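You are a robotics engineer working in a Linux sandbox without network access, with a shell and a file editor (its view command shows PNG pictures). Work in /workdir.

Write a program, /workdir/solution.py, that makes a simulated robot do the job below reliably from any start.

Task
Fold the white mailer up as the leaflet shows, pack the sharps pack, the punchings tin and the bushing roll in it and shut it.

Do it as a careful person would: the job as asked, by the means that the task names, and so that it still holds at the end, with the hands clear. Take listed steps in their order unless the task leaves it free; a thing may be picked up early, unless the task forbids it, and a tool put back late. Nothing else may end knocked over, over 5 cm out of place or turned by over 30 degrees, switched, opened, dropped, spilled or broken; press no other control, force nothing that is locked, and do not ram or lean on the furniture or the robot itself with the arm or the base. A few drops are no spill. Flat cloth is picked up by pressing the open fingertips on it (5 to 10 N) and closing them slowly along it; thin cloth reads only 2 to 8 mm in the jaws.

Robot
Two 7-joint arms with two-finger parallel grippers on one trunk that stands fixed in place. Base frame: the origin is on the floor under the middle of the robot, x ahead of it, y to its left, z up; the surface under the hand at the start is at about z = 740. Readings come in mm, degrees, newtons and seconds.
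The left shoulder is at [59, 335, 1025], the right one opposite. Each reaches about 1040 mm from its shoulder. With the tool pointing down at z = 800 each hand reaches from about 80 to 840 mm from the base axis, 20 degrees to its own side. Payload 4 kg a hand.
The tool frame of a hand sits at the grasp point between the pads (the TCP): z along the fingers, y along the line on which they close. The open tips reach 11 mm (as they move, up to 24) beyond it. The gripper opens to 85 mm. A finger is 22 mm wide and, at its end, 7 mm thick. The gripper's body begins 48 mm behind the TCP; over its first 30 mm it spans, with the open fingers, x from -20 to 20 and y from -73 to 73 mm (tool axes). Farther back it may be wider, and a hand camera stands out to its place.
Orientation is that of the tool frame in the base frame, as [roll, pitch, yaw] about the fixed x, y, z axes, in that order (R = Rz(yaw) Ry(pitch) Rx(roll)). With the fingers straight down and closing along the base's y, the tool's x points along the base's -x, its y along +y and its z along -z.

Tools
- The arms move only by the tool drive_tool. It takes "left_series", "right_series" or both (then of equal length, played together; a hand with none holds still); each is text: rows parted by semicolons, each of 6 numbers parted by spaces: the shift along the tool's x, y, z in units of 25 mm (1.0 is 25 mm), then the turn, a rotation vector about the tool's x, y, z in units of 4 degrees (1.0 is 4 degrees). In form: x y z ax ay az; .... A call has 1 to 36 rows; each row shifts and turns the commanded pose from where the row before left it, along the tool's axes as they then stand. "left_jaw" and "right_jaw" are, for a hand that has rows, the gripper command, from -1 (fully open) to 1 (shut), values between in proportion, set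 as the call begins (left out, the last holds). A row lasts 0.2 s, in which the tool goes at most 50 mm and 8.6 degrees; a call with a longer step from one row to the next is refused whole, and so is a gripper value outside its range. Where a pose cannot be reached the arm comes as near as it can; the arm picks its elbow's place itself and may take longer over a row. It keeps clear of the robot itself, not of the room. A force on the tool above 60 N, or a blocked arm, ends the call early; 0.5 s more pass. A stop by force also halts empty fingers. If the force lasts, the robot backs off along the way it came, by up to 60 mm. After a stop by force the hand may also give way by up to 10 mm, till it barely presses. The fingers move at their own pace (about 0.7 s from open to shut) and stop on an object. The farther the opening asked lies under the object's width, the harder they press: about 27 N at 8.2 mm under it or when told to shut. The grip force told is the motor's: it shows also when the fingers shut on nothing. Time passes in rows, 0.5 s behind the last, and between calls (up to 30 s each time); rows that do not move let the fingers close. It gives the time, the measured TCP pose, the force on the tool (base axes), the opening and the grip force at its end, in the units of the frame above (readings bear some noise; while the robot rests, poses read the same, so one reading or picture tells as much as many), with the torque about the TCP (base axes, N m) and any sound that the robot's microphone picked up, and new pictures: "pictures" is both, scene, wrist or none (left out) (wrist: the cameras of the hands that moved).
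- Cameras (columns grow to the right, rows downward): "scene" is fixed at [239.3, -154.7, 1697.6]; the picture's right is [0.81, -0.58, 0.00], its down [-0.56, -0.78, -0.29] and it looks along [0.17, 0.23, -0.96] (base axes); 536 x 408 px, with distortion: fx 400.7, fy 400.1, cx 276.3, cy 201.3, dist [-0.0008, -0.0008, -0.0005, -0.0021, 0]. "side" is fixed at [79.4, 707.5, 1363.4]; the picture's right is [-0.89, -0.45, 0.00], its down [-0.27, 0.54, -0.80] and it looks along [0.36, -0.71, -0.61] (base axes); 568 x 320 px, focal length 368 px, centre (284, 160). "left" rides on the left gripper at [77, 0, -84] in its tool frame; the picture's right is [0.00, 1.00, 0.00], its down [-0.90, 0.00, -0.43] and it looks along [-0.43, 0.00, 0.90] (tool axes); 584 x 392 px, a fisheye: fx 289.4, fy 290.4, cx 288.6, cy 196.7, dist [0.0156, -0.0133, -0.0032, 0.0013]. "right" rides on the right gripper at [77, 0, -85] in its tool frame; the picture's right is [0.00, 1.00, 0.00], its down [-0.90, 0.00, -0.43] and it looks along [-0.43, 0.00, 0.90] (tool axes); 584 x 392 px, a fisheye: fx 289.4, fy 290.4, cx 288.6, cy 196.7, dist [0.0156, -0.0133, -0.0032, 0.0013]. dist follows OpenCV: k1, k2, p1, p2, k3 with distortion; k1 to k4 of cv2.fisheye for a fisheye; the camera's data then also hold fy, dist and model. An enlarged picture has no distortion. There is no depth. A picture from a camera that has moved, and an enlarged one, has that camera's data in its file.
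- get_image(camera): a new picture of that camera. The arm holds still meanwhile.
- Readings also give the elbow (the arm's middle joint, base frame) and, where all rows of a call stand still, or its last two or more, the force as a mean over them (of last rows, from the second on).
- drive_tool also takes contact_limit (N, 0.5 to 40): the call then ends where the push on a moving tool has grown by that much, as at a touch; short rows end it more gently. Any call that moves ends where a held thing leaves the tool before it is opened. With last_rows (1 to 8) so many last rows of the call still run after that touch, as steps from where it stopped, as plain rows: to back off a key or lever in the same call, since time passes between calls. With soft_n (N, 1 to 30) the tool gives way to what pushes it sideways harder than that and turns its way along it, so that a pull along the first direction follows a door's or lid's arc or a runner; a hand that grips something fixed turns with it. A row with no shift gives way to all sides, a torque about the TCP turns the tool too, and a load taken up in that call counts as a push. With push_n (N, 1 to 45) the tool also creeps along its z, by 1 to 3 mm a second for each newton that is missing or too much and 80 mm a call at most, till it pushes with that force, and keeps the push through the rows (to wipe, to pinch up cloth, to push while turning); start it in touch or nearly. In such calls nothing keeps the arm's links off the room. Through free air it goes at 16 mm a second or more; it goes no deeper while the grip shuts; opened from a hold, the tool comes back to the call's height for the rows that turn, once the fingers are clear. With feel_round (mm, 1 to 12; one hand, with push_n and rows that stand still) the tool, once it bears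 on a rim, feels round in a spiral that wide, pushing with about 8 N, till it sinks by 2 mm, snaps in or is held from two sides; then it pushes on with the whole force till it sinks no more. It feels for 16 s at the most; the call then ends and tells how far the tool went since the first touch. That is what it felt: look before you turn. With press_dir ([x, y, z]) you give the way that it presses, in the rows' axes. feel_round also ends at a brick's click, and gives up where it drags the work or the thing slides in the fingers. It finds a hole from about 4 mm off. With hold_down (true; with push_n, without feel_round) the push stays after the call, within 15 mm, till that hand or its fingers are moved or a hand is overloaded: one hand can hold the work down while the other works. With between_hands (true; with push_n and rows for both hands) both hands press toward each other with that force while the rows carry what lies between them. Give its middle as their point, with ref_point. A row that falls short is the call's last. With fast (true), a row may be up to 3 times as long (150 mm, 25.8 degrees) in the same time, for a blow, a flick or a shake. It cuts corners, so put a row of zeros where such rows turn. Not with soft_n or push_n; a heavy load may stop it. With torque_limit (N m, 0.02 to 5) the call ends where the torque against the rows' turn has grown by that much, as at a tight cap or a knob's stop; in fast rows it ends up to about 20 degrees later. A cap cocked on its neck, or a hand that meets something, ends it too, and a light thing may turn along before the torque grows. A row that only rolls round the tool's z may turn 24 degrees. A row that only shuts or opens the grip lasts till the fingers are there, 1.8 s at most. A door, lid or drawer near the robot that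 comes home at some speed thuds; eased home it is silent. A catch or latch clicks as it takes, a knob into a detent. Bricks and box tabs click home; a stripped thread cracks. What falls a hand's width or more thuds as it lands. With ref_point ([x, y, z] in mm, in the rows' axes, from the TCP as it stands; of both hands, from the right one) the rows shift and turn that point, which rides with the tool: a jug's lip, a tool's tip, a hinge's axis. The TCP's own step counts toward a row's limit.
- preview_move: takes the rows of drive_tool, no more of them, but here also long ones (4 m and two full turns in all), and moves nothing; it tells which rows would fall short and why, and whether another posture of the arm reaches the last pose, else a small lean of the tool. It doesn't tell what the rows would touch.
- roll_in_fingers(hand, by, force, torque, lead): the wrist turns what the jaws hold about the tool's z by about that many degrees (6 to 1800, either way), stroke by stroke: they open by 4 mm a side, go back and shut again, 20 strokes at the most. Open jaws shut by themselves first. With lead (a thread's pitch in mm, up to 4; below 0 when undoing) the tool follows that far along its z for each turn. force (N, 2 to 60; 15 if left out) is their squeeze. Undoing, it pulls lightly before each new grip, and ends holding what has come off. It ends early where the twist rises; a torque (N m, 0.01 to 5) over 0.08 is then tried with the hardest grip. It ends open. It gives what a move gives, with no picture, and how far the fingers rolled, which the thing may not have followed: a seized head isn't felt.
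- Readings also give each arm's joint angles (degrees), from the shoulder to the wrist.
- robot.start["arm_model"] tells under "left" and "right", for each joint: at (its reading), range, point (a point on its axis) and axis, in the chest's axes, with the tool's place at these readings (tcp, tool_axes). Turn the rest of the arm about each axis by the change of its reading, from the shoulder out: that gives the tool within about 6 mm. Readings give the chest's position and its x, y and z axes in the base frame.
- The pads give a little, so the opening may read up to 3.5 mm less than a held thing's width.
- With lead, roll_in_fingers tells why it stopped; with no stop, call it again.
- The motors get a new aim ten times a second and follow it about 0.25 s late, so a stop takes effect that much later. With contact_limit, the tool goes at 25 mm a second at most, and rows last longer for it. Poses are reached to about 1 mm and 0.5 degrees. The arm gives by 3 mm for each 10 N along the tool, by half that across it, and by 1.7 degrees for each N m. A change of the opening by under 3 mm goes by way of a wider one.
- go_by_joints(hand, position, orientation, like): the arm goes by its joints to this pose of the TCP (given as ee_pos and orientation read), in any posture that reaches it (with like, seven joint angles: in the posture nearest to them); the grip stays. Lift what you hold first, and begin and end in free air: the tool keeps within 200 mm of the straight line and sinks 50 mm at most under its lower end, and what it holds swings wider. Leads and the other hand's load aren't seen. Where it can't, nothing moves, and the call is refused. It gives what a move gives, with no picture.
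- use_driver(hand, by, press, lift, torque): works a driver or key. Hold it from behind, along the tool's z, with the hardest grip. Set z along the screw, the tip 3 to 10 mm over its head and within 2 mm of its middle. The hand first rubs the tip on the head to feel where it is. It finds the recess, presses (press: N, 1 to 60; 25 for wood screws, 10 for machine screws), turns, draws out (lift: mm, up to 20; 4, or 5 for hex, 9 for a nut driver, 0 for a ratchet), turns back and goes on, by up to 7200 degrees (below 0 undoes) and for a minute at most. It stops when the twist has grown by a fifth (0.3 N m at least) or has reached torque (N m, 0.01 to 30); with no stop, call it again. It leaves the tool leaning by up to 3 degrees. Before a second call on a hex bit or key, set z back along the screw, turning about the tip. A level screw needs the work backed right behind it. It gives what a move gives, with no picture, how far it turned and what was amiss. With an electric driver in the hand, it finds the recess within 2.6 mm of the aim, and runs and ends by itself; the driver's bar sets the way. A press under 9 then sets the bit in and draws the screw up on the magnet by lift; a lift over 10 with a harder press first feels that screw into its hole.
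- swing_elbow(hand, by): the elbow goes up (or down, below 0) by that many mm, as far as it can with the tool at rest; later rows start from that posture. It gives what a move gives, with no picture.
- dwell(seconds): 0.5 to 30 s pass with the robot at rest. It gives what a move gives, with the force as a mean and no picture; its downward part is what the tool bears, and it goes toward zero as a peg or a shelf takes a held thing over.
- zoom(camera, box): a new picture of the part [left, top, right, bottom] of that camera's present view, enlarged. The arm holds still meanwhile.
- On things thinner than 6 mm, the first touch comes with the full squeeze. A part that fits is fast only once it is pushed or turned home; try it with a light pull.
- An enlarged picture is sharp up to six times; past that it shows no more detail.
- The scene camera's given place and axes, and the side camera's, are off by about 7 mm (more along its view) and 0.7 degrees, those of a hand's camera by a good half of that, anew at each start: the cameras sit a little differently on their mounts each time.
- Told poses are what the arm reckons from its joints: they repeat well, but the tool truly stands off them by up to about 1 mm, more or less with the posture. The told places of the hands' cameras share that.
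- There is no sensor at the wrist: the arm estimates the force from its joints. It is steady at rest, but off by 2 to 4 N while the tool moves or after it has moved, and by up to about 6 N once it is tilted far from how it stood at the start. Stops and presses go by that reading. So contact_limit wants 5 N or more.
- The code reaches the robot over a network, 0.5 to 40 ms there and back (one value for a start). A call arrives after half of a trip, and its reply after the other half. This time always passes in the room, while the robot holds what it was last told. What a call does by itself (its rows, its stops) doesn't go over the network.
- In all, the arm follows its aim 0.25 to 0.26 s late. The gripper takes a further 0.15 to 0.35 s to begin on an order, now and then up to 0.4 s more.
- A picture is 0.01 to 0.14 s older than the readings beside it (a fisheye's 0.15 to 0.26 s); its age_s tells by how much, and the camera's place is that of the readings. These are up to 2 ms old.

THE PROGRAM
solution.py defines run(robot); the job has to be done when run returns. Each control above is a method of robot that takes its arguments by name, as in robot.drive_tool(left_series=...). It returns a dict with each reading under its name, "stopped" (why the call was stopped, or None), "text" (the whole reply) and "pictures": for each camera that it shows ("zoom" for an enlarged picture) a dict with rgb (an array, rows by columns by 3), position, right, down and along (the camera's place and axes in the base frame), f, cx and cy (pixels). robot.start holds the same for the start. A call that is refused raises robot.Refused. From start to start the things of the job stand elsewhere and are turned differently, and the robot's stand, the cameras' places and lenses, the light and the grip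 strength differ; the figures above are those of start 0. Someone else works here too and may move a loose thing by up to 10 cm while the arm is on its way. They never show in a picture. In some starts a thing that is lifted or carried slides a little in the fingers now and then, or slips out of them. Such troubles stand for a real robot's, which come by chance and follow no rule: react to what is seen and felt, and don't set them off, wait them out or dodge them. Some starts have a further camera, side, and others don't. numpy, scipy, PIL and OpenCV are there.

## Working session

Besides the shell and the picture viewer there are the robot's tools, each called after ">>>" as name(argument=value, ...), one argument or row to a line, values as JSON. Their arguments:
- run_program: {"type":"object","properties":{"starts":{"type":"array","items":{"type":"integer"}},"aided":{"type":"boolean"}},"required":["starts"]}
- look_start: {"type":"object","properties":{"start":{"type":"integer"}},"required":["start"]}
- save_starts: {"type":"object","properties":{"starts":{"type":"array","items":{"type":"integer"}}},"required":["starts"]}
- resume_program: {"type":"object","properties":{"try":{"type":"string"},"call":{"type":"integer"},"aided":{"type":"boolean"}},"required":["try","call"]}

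Start 0 reads:
time_s: 0.0
left_ee_pos: [501.4, 208.1, 1020.7]
left_orientation: [180.0, 0.0, -179.9]
left_contact_force: [0.0, 0.0, 0.0]
left_moment: [0.0, 0.0, 0.0]
left_width: 85.1
left_gripper_force: 0.1
left_joint angles: [-8.8, 26.2, -37.5, 83.1, 16.1, 76.1, 150.3]
left_elbow: [238.9, 365.3, 1403.9]
right_ee_pos: [503.3, -206.8, 1016.2]
right_orientation: [180.0, 0.1, -179.9]
right_contact_force: [0.0, 0.0, 0.0]
right_moment: [0.0, 0.0, 0.0]
right_width: 85.1
right_gripper_force: 0.1
right_joint angles: [-17.2, 31.4, -54.0, 83.1, 25.5, 78.3, 142.2]
right_elbow: [263.0, -400.9, 1387.1]
chest position: [0.2, 0.0, 1024.7]
chest axes: [[1.0, 0.0004, 0.0], [-0.0004, 1.0, 0.0], [0.0, 0.0, 1.0]]
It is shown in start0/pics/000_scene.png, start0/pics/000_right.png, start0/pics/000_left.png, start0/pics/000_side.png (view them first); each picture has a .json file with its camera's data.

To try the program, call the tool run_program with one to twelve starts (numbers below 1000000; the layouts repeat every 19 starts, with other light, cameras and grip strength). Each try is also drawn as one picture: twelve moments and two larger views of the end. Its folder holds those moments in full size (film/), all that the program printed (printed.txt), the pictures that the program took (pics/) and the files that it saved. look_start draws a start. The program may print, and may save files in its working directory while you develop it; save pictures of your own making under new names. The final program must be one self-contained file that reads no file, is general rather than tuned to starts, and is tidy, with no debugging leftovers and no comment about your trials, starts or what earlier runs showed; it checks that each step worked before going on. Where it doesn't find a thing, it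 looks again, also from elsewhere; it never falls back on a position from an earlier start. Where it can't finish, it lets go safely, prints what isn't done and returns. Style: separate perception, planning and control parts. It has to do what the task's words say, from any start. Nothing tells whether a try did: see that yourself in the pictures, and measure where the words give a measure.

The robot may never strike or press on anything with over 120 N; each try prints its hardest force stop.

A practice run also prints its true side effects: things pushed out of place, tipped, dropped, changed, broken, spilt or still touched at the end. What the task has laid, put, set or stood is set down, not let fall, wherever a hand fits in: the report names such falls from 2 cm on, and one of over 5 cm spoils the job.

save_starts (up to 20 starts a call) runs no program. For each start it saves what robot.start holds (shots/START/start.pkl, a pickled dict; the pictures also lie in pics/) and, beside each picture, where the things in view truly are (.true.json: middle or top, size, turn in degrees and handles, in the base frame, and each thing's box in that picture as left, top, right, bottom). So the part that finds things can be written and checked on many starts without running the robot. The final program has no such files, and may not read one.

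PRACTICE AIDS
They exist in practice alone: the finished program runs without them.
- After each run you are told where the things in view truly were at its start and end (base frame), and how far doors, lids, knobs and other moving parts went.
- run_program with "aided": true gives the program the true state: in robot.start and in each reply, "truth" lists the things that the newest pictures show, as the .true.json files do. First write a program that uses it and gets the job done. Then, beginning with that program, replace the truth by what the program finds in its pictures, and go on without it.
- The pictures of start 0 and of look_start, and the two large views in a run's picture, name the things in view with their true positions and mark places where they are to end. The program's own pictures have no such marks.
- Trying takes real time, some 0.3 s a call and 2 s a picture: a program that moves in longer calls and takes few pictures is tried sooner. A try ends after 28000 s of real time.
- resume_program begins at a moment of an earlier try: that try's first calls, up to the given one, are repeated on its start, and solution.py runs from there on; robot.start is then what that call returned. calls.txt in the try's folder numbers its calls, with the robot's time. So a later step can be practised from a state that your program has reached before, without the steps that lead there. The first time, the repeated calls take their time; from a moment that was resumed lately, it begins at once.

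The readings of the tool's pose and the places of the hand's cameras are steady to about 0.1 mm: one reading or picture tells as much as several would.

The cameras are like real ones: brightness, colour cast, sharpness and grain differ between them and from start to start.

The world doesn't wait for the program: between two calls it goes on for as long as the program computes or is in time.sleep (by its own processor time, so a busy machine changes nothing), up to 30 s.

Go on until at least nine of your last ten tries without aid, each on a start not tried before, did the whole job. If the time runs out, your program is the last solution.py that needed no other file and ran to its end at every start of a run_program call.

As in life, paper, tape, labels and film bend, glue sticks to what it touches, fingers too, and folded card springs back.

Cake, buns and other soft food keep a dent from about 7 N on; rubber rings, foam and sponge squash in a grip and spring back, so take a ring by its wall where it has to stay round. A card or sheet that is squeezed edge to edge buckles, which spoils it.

```bash
cd /workdir; ls -laR . | head -50; cat start0/pics/*.json; nproc; free -g
```

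```text
.:
total 16
drwxr-xr-x  4 agent agent 4096 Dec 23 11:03 .
drwxr-xr-x 22 root  root  4096 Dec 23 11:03 ..
drwxr-xr-x  2 agent agent 4096 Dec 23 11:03 pics
drwxr-xr-x  3 agent agent 4096 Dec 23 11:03 start0

./pics:
total 8
drwxr-xr-x 2 agent agent 4096 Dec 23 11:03 .
drwxr-xr-x 4 agent agent 4096 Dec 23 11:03 ..

./start0:
total 12
drwxr-xr-x 3 agent agent 4096 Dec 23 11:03 .
drwxr-xr-x 4 agent agent 4096 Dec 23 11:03 ..
drwxr-xr-x 2 agent agent 4096 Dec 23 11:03 pics

./start0/pics:
total 1332
drwxr-xr-x 2 agent agent   4096 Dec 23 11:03 .
drwxr-xr-x 3 agent agent   4096 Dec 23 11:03 ..
-rw-r--r-- 1 agent agent    268 Jan  1  1970 000_left.json
-rw-r--r-- 1 agent agent 334726 Jan  1  1970 000_left.png
-rw-r--r-- 1 agent agent    271 Jan  1  1970 000_right.json
-rw-r--r-- 1 agent agent 310035 Jan  1  1970 000_right.png
-rw-r--r-- 1 agent agent    275 Jan  1  1970 000_scene.json
-rw-r--r-- 1 agent agent 374590 Jan  1  1970 000_scene.png
-rw-r--r-- 1 agent agent    190 Jan  1  1970 000_side.json
-rw-r--r-- 1 agent agent 311419 Jan  1  1970 000_side.png
{"position": [423.9, 208.3, 1105.3], "right": [-0.0006, 1.0, -0.0002], "down": [0.903, 0.0007, 0.4296], "along": [0.4296, 0.0001, -0.903], "f": 289.4, "cx": 288.6, "cy": 196.7, "fy": 290.4, "dist": [0.0156, -0.0133, -0.0032, 0.0013], "model": "fisheye", "age_s": 0.21}{"position": [426.5, -207.3, 1100.6], "right": [-0.0003, 1.0, 0.0004], "down": [0.9024, 0.0001, 0.4309], "along": [0.4309, 0.0005, -0.9024], "f": 289.4, "cx": 288.6, "cy": 196.7, "fy": 290.4, "dist": [0.0156, -0.0133, -0.0032, 0.0013], "model": "fisheye", "age_s": 0.186}{"position": [239.3, -154.7, 1697.6], "right": [0.8139, -0.581, 0.0], "down": [-0.5564, -0.7796, -0.2874], "along": [0.167, 0.234, -0.9578], "f": 400.7, "cx": 276.3, "cy": 201.3, "fy": 400.1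, "dist": [-0.0008, -0.0008, -0.0005, -0.0021, 0], "model": "radial", "age_s": 0.062}{"position": [79.4, 707.5, 1363.4], "right": [-0.893, -0.45, 0.0], "down": [-0.2729, 0.5417, -0.795], "along": [0.3577, -0.71, -0.6066], "f": 368.4, "cx": 284.0, "cy": 160.0, "age_s": 0.075}2
               total        used        free      shared  buff/cache   available
Mem:               3           0           3           0           0           3
Swap:              0           0           0
```

View /workdir/start0/pics/000_scene.png

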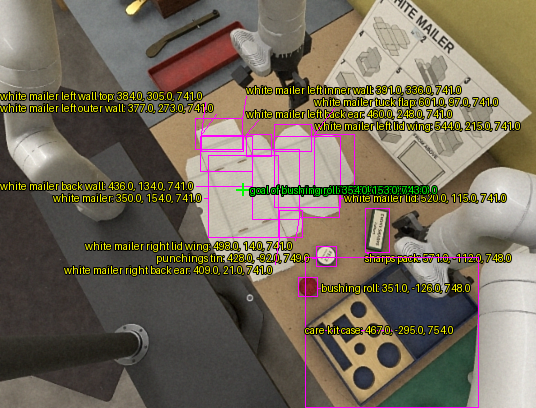

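View /workdir/start0/pics/000_right.png

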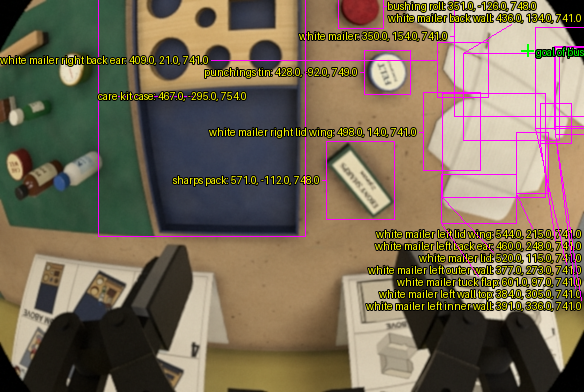

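View /workdir/start0/pics/000_left.png

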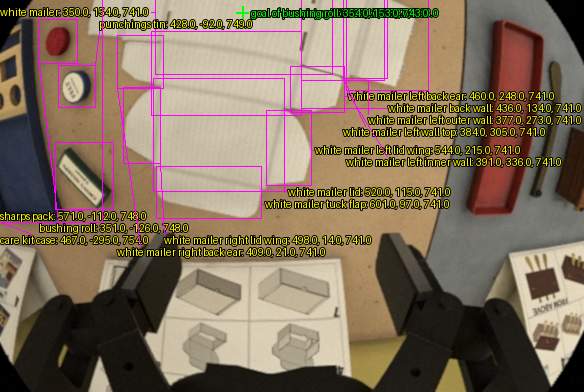

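View /workdir/start0/pics/000_side.png

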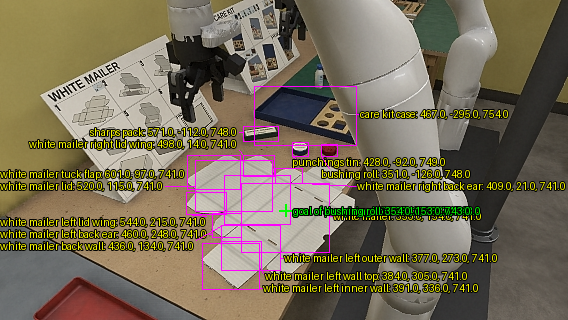

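>>> save_starts(
  starts=[0,1,2,3,4,5,6,7,8,9,10,11,12,13,14,15,16,17,18],
)

```text
shots/0: start.pkl, pics/000_scene.true.json, pics/000_right.true.json, pics/000_left.true.json, pics/000_side.true.json
shots/1: start.pkl, pics/000_scene.true.json, pics/000_right.true.json, pics/000_left.true.json, pics/000_side.true.json
shots/2: start.pkl, pics/000_scene.true.json, pics/000_right.true.json, pics/000_left.true.json, pics/000_side.true.json
shots/3: start.pkl, pics/000_scene.true.json, pics/000_right.true.json, pics/000_left.true.json, pics/000_side.true.json
shots/4: start.pkl, pics/000_scene.true.json, pics/000_right.true.json, pics/000_left.true.json, pics/000_side.true.json
shots/5: start.pkl, pics/000_scene.true.json, pics/000_right.true.json, pics/000_left.true.json, pics/000_side.true.json
shots/6: start.pkl, pics/000_scene.true.json, pics/000_right.true.json, pics/000_left.true.json, pics/000_side.true.json
shots/7: start.pkl, pics/000_scene.true.json, pics/000_right.true.json, pics/000_left.true.json, pics/000_side.true.json
shots/8: start.pkl, pics/000_scene.true.json, pics/000_right.true.json, pics/000_left.true.json, pics/000_side.true.json
shots/9: start.pkl, pics/000_scene.true.json, pics/000_right.true.json, pics/000_left.true.json, pics/000_side.true.json
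shots/10: start.pkl, pics/000_scene.true.json, pics/000_right.true.json, pics/000_left.true.json, pics/000_side.true.json
shots/11: start.pkl, pics/000_scene.true.json, pics/000_right.true.json, pics/000_left.true.json, pics/000_side.true.json
shots/12: start.pkl, pics/000_scene.true.json, pics/000_right.true.json, pics/000_left.true.json, pics/000_side.true.json
shots/13: start.pkl, pics/000_scene.true.json, pics/000_right.true.json, pics/000_left.true.json, pics/000_side.true.json
shots/14: start.pkl, pics/000_scene.true.json, pics/000_right.true.json, pics/000_left.true.json, pics/000_side.true.json
shots/15: start.pkl, pics/000_scene.true.json, pics/000_right.true.json, pics/000_left.true.json, pics/000_side.true.json
shots/16: start.pkl, pics/000_scene.true.json, pics/000_right.true.json, pics/000_left.true.json, pics/000_side.true.json
shots/17: start.pkl, pics/000_scene.true.json, pics/000_right.true.json, pics/000_left.true.json, pics/000_side.true.json
shots/18: start.pkl, pics/000_scene.true.json, pics/000_right.true.json, pics/000_left.true.json, pics/000_side.true.json
```

```bash
cd /workdir; ls -R shots/0; cat shots/0/pics/000_scene.true.json; python -c "
import pickle
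d=pickle.load(open('shots/0/start.pkl','rb'))
for k,v in d.items():
    if k=='pictures':
        for c,p in v.items(): print(c,{a:(b.shape if a=='rgb' else b) for a,b in p.items()})
    else: print(k,v)
"; python -V; pip list 2>/dev/null
```

```text
shots/0:
pics
start.pkl

shots/0/pics:
000_left.json
000_left.png
000_left.true.json
000_right.json
000_right.png
000_right.true.json
000_scene.json
000_scene.png
000_scene.true.json
000_side.json
000_side.png
000_side.true.json
{"time_s": 0.0, "things": [{"name": "white mailer", "centre": [350.0, 154.0, 741.0], "size": [186.0, 118.0, 3.0], "yaw": -103.0, "tilt": 0, "foot_top_z": [740.0, 743.0], "box": [208, 155, 278, 237]}, {"name": "sharps pack", "centre": [571.0, -112.0, 748.0], "size": [104.0, 38.0, 17.0], "yaw": -138.0, "tilt": 0, "foot_top_z": [740.0, 757.0], "box": [365, 208, 389, 252]}, {"name": "white mailer inside", "top": [354.0, 153.0, 743.0], "size": [142.0, 91.0], "yaw": -103.0}, {"name": "punchings tin", "centre": [428.0, -92.0, 749.0], "size": [48.0, 48.0, 18.0], "yaw": -154.0, "tilt": 0, "foot_top_z": [740.0, 758.0], "box": [316, 246, 336, 266]}, {"name": "bushing roll", "centre": [351.0, -126.0, 748.0], "size": [44.0, 44.0, 16.0], "yaw": -115.0, "tilt": 0, "foot_top_z": [740.0, 756.0], "box": [298, 277, 317, 296]}, {"name": "white mailer left lid wing", "centre": [544.0, 215.0, 741.0], "handles": [[561.0, 232.0, 741.0]], "moves": "turns", "axis": [0.98, -0.22, 0.0], "pivot": [537.0, 195.0, 741.0], "now": 0.0, "shut_open": [90.0, 0.0], "box": [274, 124, 311, 151]}, {"name": "white mailer left back ear", "centre": [460.0, 248.0, 741.0], "handles": [[461.0, 269.0, 741.0]], "moves": "turns", "axis": [0.98, -0.22, 0.0], "pivot": [456.0, 222.0, 741.0], "now": 0.0, "shut_open": [90.0, 0.0], "box": [246, 134, 271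, 156]}, {"name": "care kit case", "centre": [467.0, -295.0, 754.0], "size": [200.0, 350.0, 28.0], "yaw": -90.0, "tilt": 0, "foot_top_z": [740.0, 768.0], "box": [305, 257, 478, 407]}, {"name": "white mailer lid", "centre": [520.0, 115.0, 741.0], "moves": "turns", "axis": [-0.22, -0.98, 0.0], "pivot": [464.0, 128.0, 741.0], "now": -0.0, "shut_open": [90.0, 0.0], "box": [274, 136, 340, 207]}, {"name": "white mailer back wall", "centre": [436.0, 134.0, 741.0], "moves": "turns", "axis": [-0.22, -0.98, 0.0], "pivot": [407.0, 140.0, 741.0], "now": -0.0, "shut_open": [90.0, 0.0], "box": [252, 149, 299, 219]}, {"name": "white mailer left outer wall", "centre": [377.0, 273.0, 741.0], "moves": "turns", "axis": [0.98, -0.22, 0.0], "pivot": [371.0, 244.0, 741.0], "now": -0.0, "shut_open": [90.0, 0.0], "box": [200, 136, 252, 171]}, {"name": "white mailer tuck flap", "centre": [601.0, 97.0, 741.0], "handles": [[618.0, 93.0, 741.0]], "moves": "turns", "axis": [-0.22, -0.98, 0.0], "pivot": [576.0, 102.0, 741.0], "now": -0.0, "shut_open": [90.0, 0.0], "box": [314, 134, 354, 189]}, {"name": "white mailer left wall top", "centre": [384.0, 305.0, 741.0], "moves": "turns", "axis": [0.98, -0.22, 0.0], "pivot": [383.0, 301.0, 741.0], "now": 0.0, "shut_open": [90.0, 0.0], "box": [201, 135, 243, 151]}, {"name": "white mailer left inner wall", "centre": [391.0, 336.0, 741.0], "handles": [[396.0, 356.0, 741.0]], "moves": "turns", "axis": [0.98, -0.22, 0.0], "pivot": [385.0, 308.0, 741.0], "now": 0.0, "shut_open": [90.0, 0.0], "box": [195, 118, 242, 149]}, {"name": "white mailer right lid wing", "centre": [498.0, 14.0, 741.0], "handles": [[506.0, -8.0, 741.0]], "moves": "turns", "axis": [-0.98, 0.22, 0.0], "pivot": [500.0, 35.0, 741.0], "now": 0.0, "shut_open": [90.0, 0.0], "box": [299, 192, 339, 217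]}, {"name": "white mailer right back ear", "centre": [409.0, 21.0, 741.0], "handles": [[400.0, 2.0, 741.0]], "moves": "turns", "axis": [-0.98, 0.22, 0.0], "pivot": [417.0, 46.0, 741.0], "now": 0.0, "shut_open": [90.0, 0.0], "box": [279, 210, 302, 237]}]}stopped None
text time_s: 0.0
left_ee_pos: [501.4, 208.1, 1020.7]
left_orientation: [180.0, 0.0, -179.9]
left_contact_force: [0.0, 0.0, 0.0]
left_moment: [0.0, 0.0, 0.0]
left_width: 85.1
left_gripper_force: 0.1
left_joint angles: [-8.8, 26.2, -37.5, 83.1, 16.1, 76.1, 150.3]
left_elbow: [238.9, 365.3, 1403.9]
right_ee_pos: [503.3, -206.8, 1016.2]
right_orientation: [180.0, 0.1, -179.9]
right_contact_force: [0.0, 0.0, 0.0]
right_moment: [0.0, 0.0, 0.0]
right_width: 85.1
right_gripper_force: 0.1
right_joint angles: [-17.2, 31.4, -54.0, 83.1, 25.5, 78.3, 142.2]
right_elbow: [263.0, -400.9, 1387.1]
chest position: [0.2, 0.0, 1024.7]
chest axes: [[1.0, 0.0004, 0.0], [-0.0004, 1.0, 0.0], [0.0, 0.0, 1.0]]
time_s 0.0
left_ee_pos [501.4, 208.1, 1020.7]
left_orientation [180.0, 0.0, -179.9]
left_contact_force [0.0, 0.0, 0.0]
left_moment [0.0, 0.0, 0.0]
left_width 85.1
left_gripper_force 0.1
left_joint angles [-8.8, 26.2, -37.5, 83.1, 16.1, 76.1, 150.3]
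left_elbow [238.9, 365.3, 1403.9]
right_ee_pos [503.3, -206.8, 1016.2]
right_orientation [180.0, 0.1, -179.9]
right_contact_force [0.0, 0.0, 0.0]
right_moment [0.0, 0.0, 0.0]
right_width 85.1
right_gripper_force 0.1
right_joint angles [-17.2, 31.4, -54.0, 83.1, 25.5, 78.3, 142.2]
right_elbow [263.0, -400.9, 1387.1]
chest position [0.2, 0.0, 1024.7]
chest axes [[1.0, 0.0004, 0.0], [-0.0004, 1.0, 0.0], [0.0, 0.0, 1.0]]
scene {'position': array([ 239.3, -154.7, 1697.6]), 'right': array([ 0.8139, -0.581 ,  0.    ]), 'down': array([-0.5564, -0.7796, -0.2874]), 'along': array([ 0.167 ,  0.234 , -0.9578]), 'f': 400.7, 'cx': 276.3, 'cy': 201.3, 'fy': 400.1, 'dist': array([-0.0008, -0.0008, -0.0005, -0.0021,  0.    ]), 'model': 'radial', 'age_s': 0.062, 'rgb': (408, 536, 3)}
right {'position': array([ 426.5, -207.3, 1100.6]), 'right': array([-3.e-04,  1.e+00,  4.e-04]), 'down': array([9.024e-01, 1.000e-04, 4.309e-01]), 'along': array([ 4.309e-01,  5.000e-04, -9.024e-01]), 'f': 289.4, 'cx': 288.6, 'cy': 196.7, 'fy': 290.4, 'dist': array([ 0.0156, -0.0133, -0.0032,  0.0013]), 'model': 'fisheye', 'age_s': 0.186, 'rgb': (392, 584, 3)}
left {'position': array([ 423.9,  208.3, 1105.3]), 'right': array([-6.e-04,  1.e+00, -2.e-04]), 'down': array([9.030e-01, 7.000e-04, 4.296e-01]), 'along': array([ 4.296e-01,  1.000e-04, -9.030e-01]), 'f': 289.4, 'cx': 288.6, 'cy': 196.7, 'fy': 290.4, 'dist': array([ 0.0156, -0.0133, -0.0032,  0.0013]), 'model': 'fisheye', 'age_s': 0.21, 'rgb': (392, 584, 3)}
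side {'position': array([  79.4,  707.5, 1363.4]), 'right': array([-0.893, -0.45 ,  0.   ]), 'down': array([-0.2729,  0.5417, -0.795 ]), 'along': array([ 0.3577, -0.71  , -0.6066]), 'f': 368.4, 'cx': 284.0, 'cy': 160.0, 'age_s': 0.075, 'rgb': (320, 568, 3)}
arm_model {'left': {'at': [-8.85, 26.23, -37.48, 83.09, 16.07, 76.08, 150.32], 'range': [[-175.0, 175.0], [-126.0, 126.0], [-175.0, 175.0], [2.0, 145.0], [-175.0, 175.0], [-117.0, 117.0], [-175.0, 175.0]], 'point': [[60.0, 330.0, -128.4], [59.2, 335.3, 0.0], [150.1, 355.9, 188.7], [239.3, 364.7, 379.1], [412.5, 259.1, 330.8], [501.8, 208.1, 305.3], [501.7, 207.9, 137.9]], 'axis': [[0.0, 0.0, -1.0], [-0.1538, 0.9881, 0.0], [0.4367, 0.068, 0.897], [0.4172, 0.8681, -0.2689], [0.8438, -0.4799, -0.2403], [0.4944, 0.8692, -0.0002], [0.0001, -0.0003, -1.0]], 'slides': [False, False, False, False, False, False, False], 'tcp': [501.7, 207.9, -4.2], 'tool_axes': [[-1.0, -0.0008, -0.0001], [-0.0008, 1.0, -0.0003], [0.0001, -0.0003, -1.0]]}, 'right': {'at': [-17.24, 31.42, -54.02, 83.14, 25.54, 78.28, 142.15], 'range': [[-175.0, 175.0], [-126.0, 126.0], [-175.0, 175.0], [2.0, 145.0], [-175.0, 175.0], [-117.0, 117.0], [-175.0, 175.0]], 'point': [[60.0, -330.0, -128.4], [58.4, -335.1, 0.0], [161.3, -373.7, 179.5], [262.9, -401.4, 361.8], [420.9, -271.2, 322.3], [502.7, -207.3, 300.9], [502.8, -207.1, 133.5]], 'axis': [[0.0, 0.0, 1.0], [0.2964, 0.955, 0.0], [-0.4979, 0.1545, -0.8534], [-0.4854, 0.7658, 0.4218], [-0.7731, -0.6013, 0.2021], [-0.614, 0.7893, -0.0005], [-0.0012, -0.0003, 1.0]], 'slides': [False, False, False, False, False, False, False], 'tcp': [503.0, -207.1, -8.6], 'tool_axes': [[-1.0, -0.0005, -0.0012], [-0.0005, 1.0, 0.0003], [0.0012, 0.0003, -1.0]]}}
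Python 3.13.15
```

```bash
cd /workdir; mkdir -p dev; python -c "
import pickle,cv2,numpy as np
ims=[]
for s in range(19):
    d=pickle.load(open(f'shots/{s}/start.pkl','rb'))
    im=d['pictures']['scene']['rgb'][:,:,::-1].copy()
    print(s,im.shape,list(d['pictures']),d['pictures']['scene']['position'],d['left_ee_pos'],d['right_ee_pos'],d['chest position'], d['pictures']['left']['rgb'].shape, d['pictures']['left'].get('model'),d['pictures']['left']['f'])
    im=cv2.resize(im,(536,408))
    cv2.putText(im,str(s),(5,25),0,0.9,(0,0,255),2)
    ims.append(im)
ims.append(ims[0]*0)
for k in range(2):
    t=ims[k*12:(k+1)*12]
    while len(t)<12: t.append(ims[-1])
    cv2.imwrite(f'dev/m{k}.png',np.vstack([np.hstack(t[i*4:i*4+4]) for i in range(3)]))
"
```

```text
0 (408, 536, 3) ['scene', 'right', 'left', 'side'] [ 239.3 -154.7 1697.6] [501.4, 208.1, 1020.7] [503.3, -206.8, 1016.2] [0.2, 0.0, 1024.7] (392, 584, 3) fisheye 289.4
1 (408, 536, 3) ['scene', 'right', 'left', 'side'] [ 333.2   18.4 1750.6] [496.6, 219.2, 1016.7] [512.9, -179.7, 1039.0] [0.1, -0.0, 1024.9] (392, 584, 3) fisheye 289.4
2 (408, 536, 3) ['scene', 'right', 'left', 'side'] [  96.4   50.3 1668.6] [436.0, 146.0, 1058.3] [504.0, -201.1, 1031.8] [-0.1, -0.1, 1024.7] (392, 584, 3) fisheye 289.4
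3 (408, 536, 3) ['scene', 'right', 'left', 'side'] [ 289.  -156.8 1718.9] [496.4, 221.1, 1019.9] [494.6, -225.5, 1008.6] [-0.1, 0.0, 1024.7] (392, 584, 3) fisheye 289.4
4 (408, 536, 3) ['scene', 'right', 'left', 'side'] [ 248.9  -60.4 1791.4] [466.5, 277.9, 1030.0] [498.8, -335.5, 983.2] [-0.1, 0.0, 1024.8] (392, 584, 3) fisheye 289.4
5 (408, 536, 3) ['scene', 'right', 'left', 'side'] [  65.2 -169.3 2049.5] [514.2, 175.7, 1010.0] [479.9, -255.7, 1010.1] [-0.0, -0.0, 1025.0] (392, 584, 3) fisheye 289.4
6 (408, 536, 3) ['scene', 'right', 'left', 'side'] [ 311.5 -244.9 1721.6] [374.6, 33.5, 1041.6] [486.9, -395.0, 1009.2] [0.0, -0.1, 1024.9] (392, 584, 3) fisheye 289.4
7 (408, 536, 3) ['scene', 'right', 'left', 'side'] [ 281.7   -2.2 1760.9] [501.8, 208.3, 1050.7] [511.7, -182.4, 1008.4] [-0.1, 0.0, 1024.9] (392, 584, 3) fisheye 289.4
8 (408, 536, 3) ['scene', 'right', 'left', 'side'] [  36.2  -10.3 2066.5] [526.7, 134.4, 986.4] [500.0, -213.8, 974.8] [-0.0, 0.0, 1024.7] (392, 584, 3) fisheye 289.4
9 (408, 536, 3) ['scene', 'right', 'left', 'side'] [ 205.7  -26.4 1747. ] [465.3, 280.7, 1075.2] [519.5, -157.9, 990.8] [0.0, 0.3, 1024.7] (392, 584, 3) fisheye 289.4
10 (408, 536, 3) ['scene', 'right', 'left', 'side'] [ 376.1 -182.1 1719.7] [453.4, 75.5, 1030.8] [503.7, -373.7, 984.4] [0.0, 0.0, 1024.9] (392, 584, 3) fisheye 289.4
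11 (408, 536, 3) ['scene', 'right', 'left', 'side'] [ 237.1 -185.7 1772.6] [441.6, 126.2, 1072.9] [499.9, -340.7, 1030.5] [-0.2, 0.0, 1024.8] (392, 584, 3) fisheye 289.4
12 (408, 536, 3) ['scene', 'right', 'left', 'side'] [ 153.     9.3 1663.5] [422.6, 181.3, 1065.9] [503.0, -206.7, 1017.7] [-0.1, 0.2, 1024.9] (392, 584, 3) fisheye 289.4
13 (408, 536, 3) ['scene', 'right', 'left', 'side'] [ 149.7  -62.  1729.2] [499.4, 214.0, 1018.6] [498.1, -217.6, 1033.9] [0.2, -0.1, 1025.0] (392, 584, 3) fisheye 289.4
14 (408, 536, 3) ['scene', 'right', 'left', 'side'] [ 239.1 -218.2 1705.3] [428.4, 166.9, 1079.3] [516.1, -172.1, 1001.9] [-0.1, 0.0, 1024.8] (392, 584, 3) fisheye 289.4
15 (408, 536, 3) ['scene', 'right', 'left', 'side'] [ 267.8  -52.3 1771.6] [540.5, 53.5, 1075.6] [505.0, -372.7, 975.7] [0.0, 0.0, 1025.0] (392, 584, 3) fisheye 289.4
16 (408, 536, 3) ['scene', 'right', 'left', 'side'] [ 164.2 -190.6 2022.2] [455.0, 67.0, 1081.6] [427.9, -335.3, 1073.9] [0.0, -0.1, 1024.9] (392, 584, 3) fisheye 289.4
17 (408, 536, 3) ['scene', 'right', 'left', 'side'] [ 152.7   97.7 1742.7] [473.3, 267.1, 1033.4] [438.6, -140.7, 1046.1] [0.0, 0.2, 1024.7] (392, 584, 3) fisheye 289.4
18 (408, 536, 3) ['scene', 'right', 'left', 'side'] [ -95.8   26.1 2043.7] [435.6, 147.2, 1050.2] [488.6, -237.3, 991.8] [-0.0, 0.0, 1024.6] (392, 584, 3) fisheye 289.4
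```

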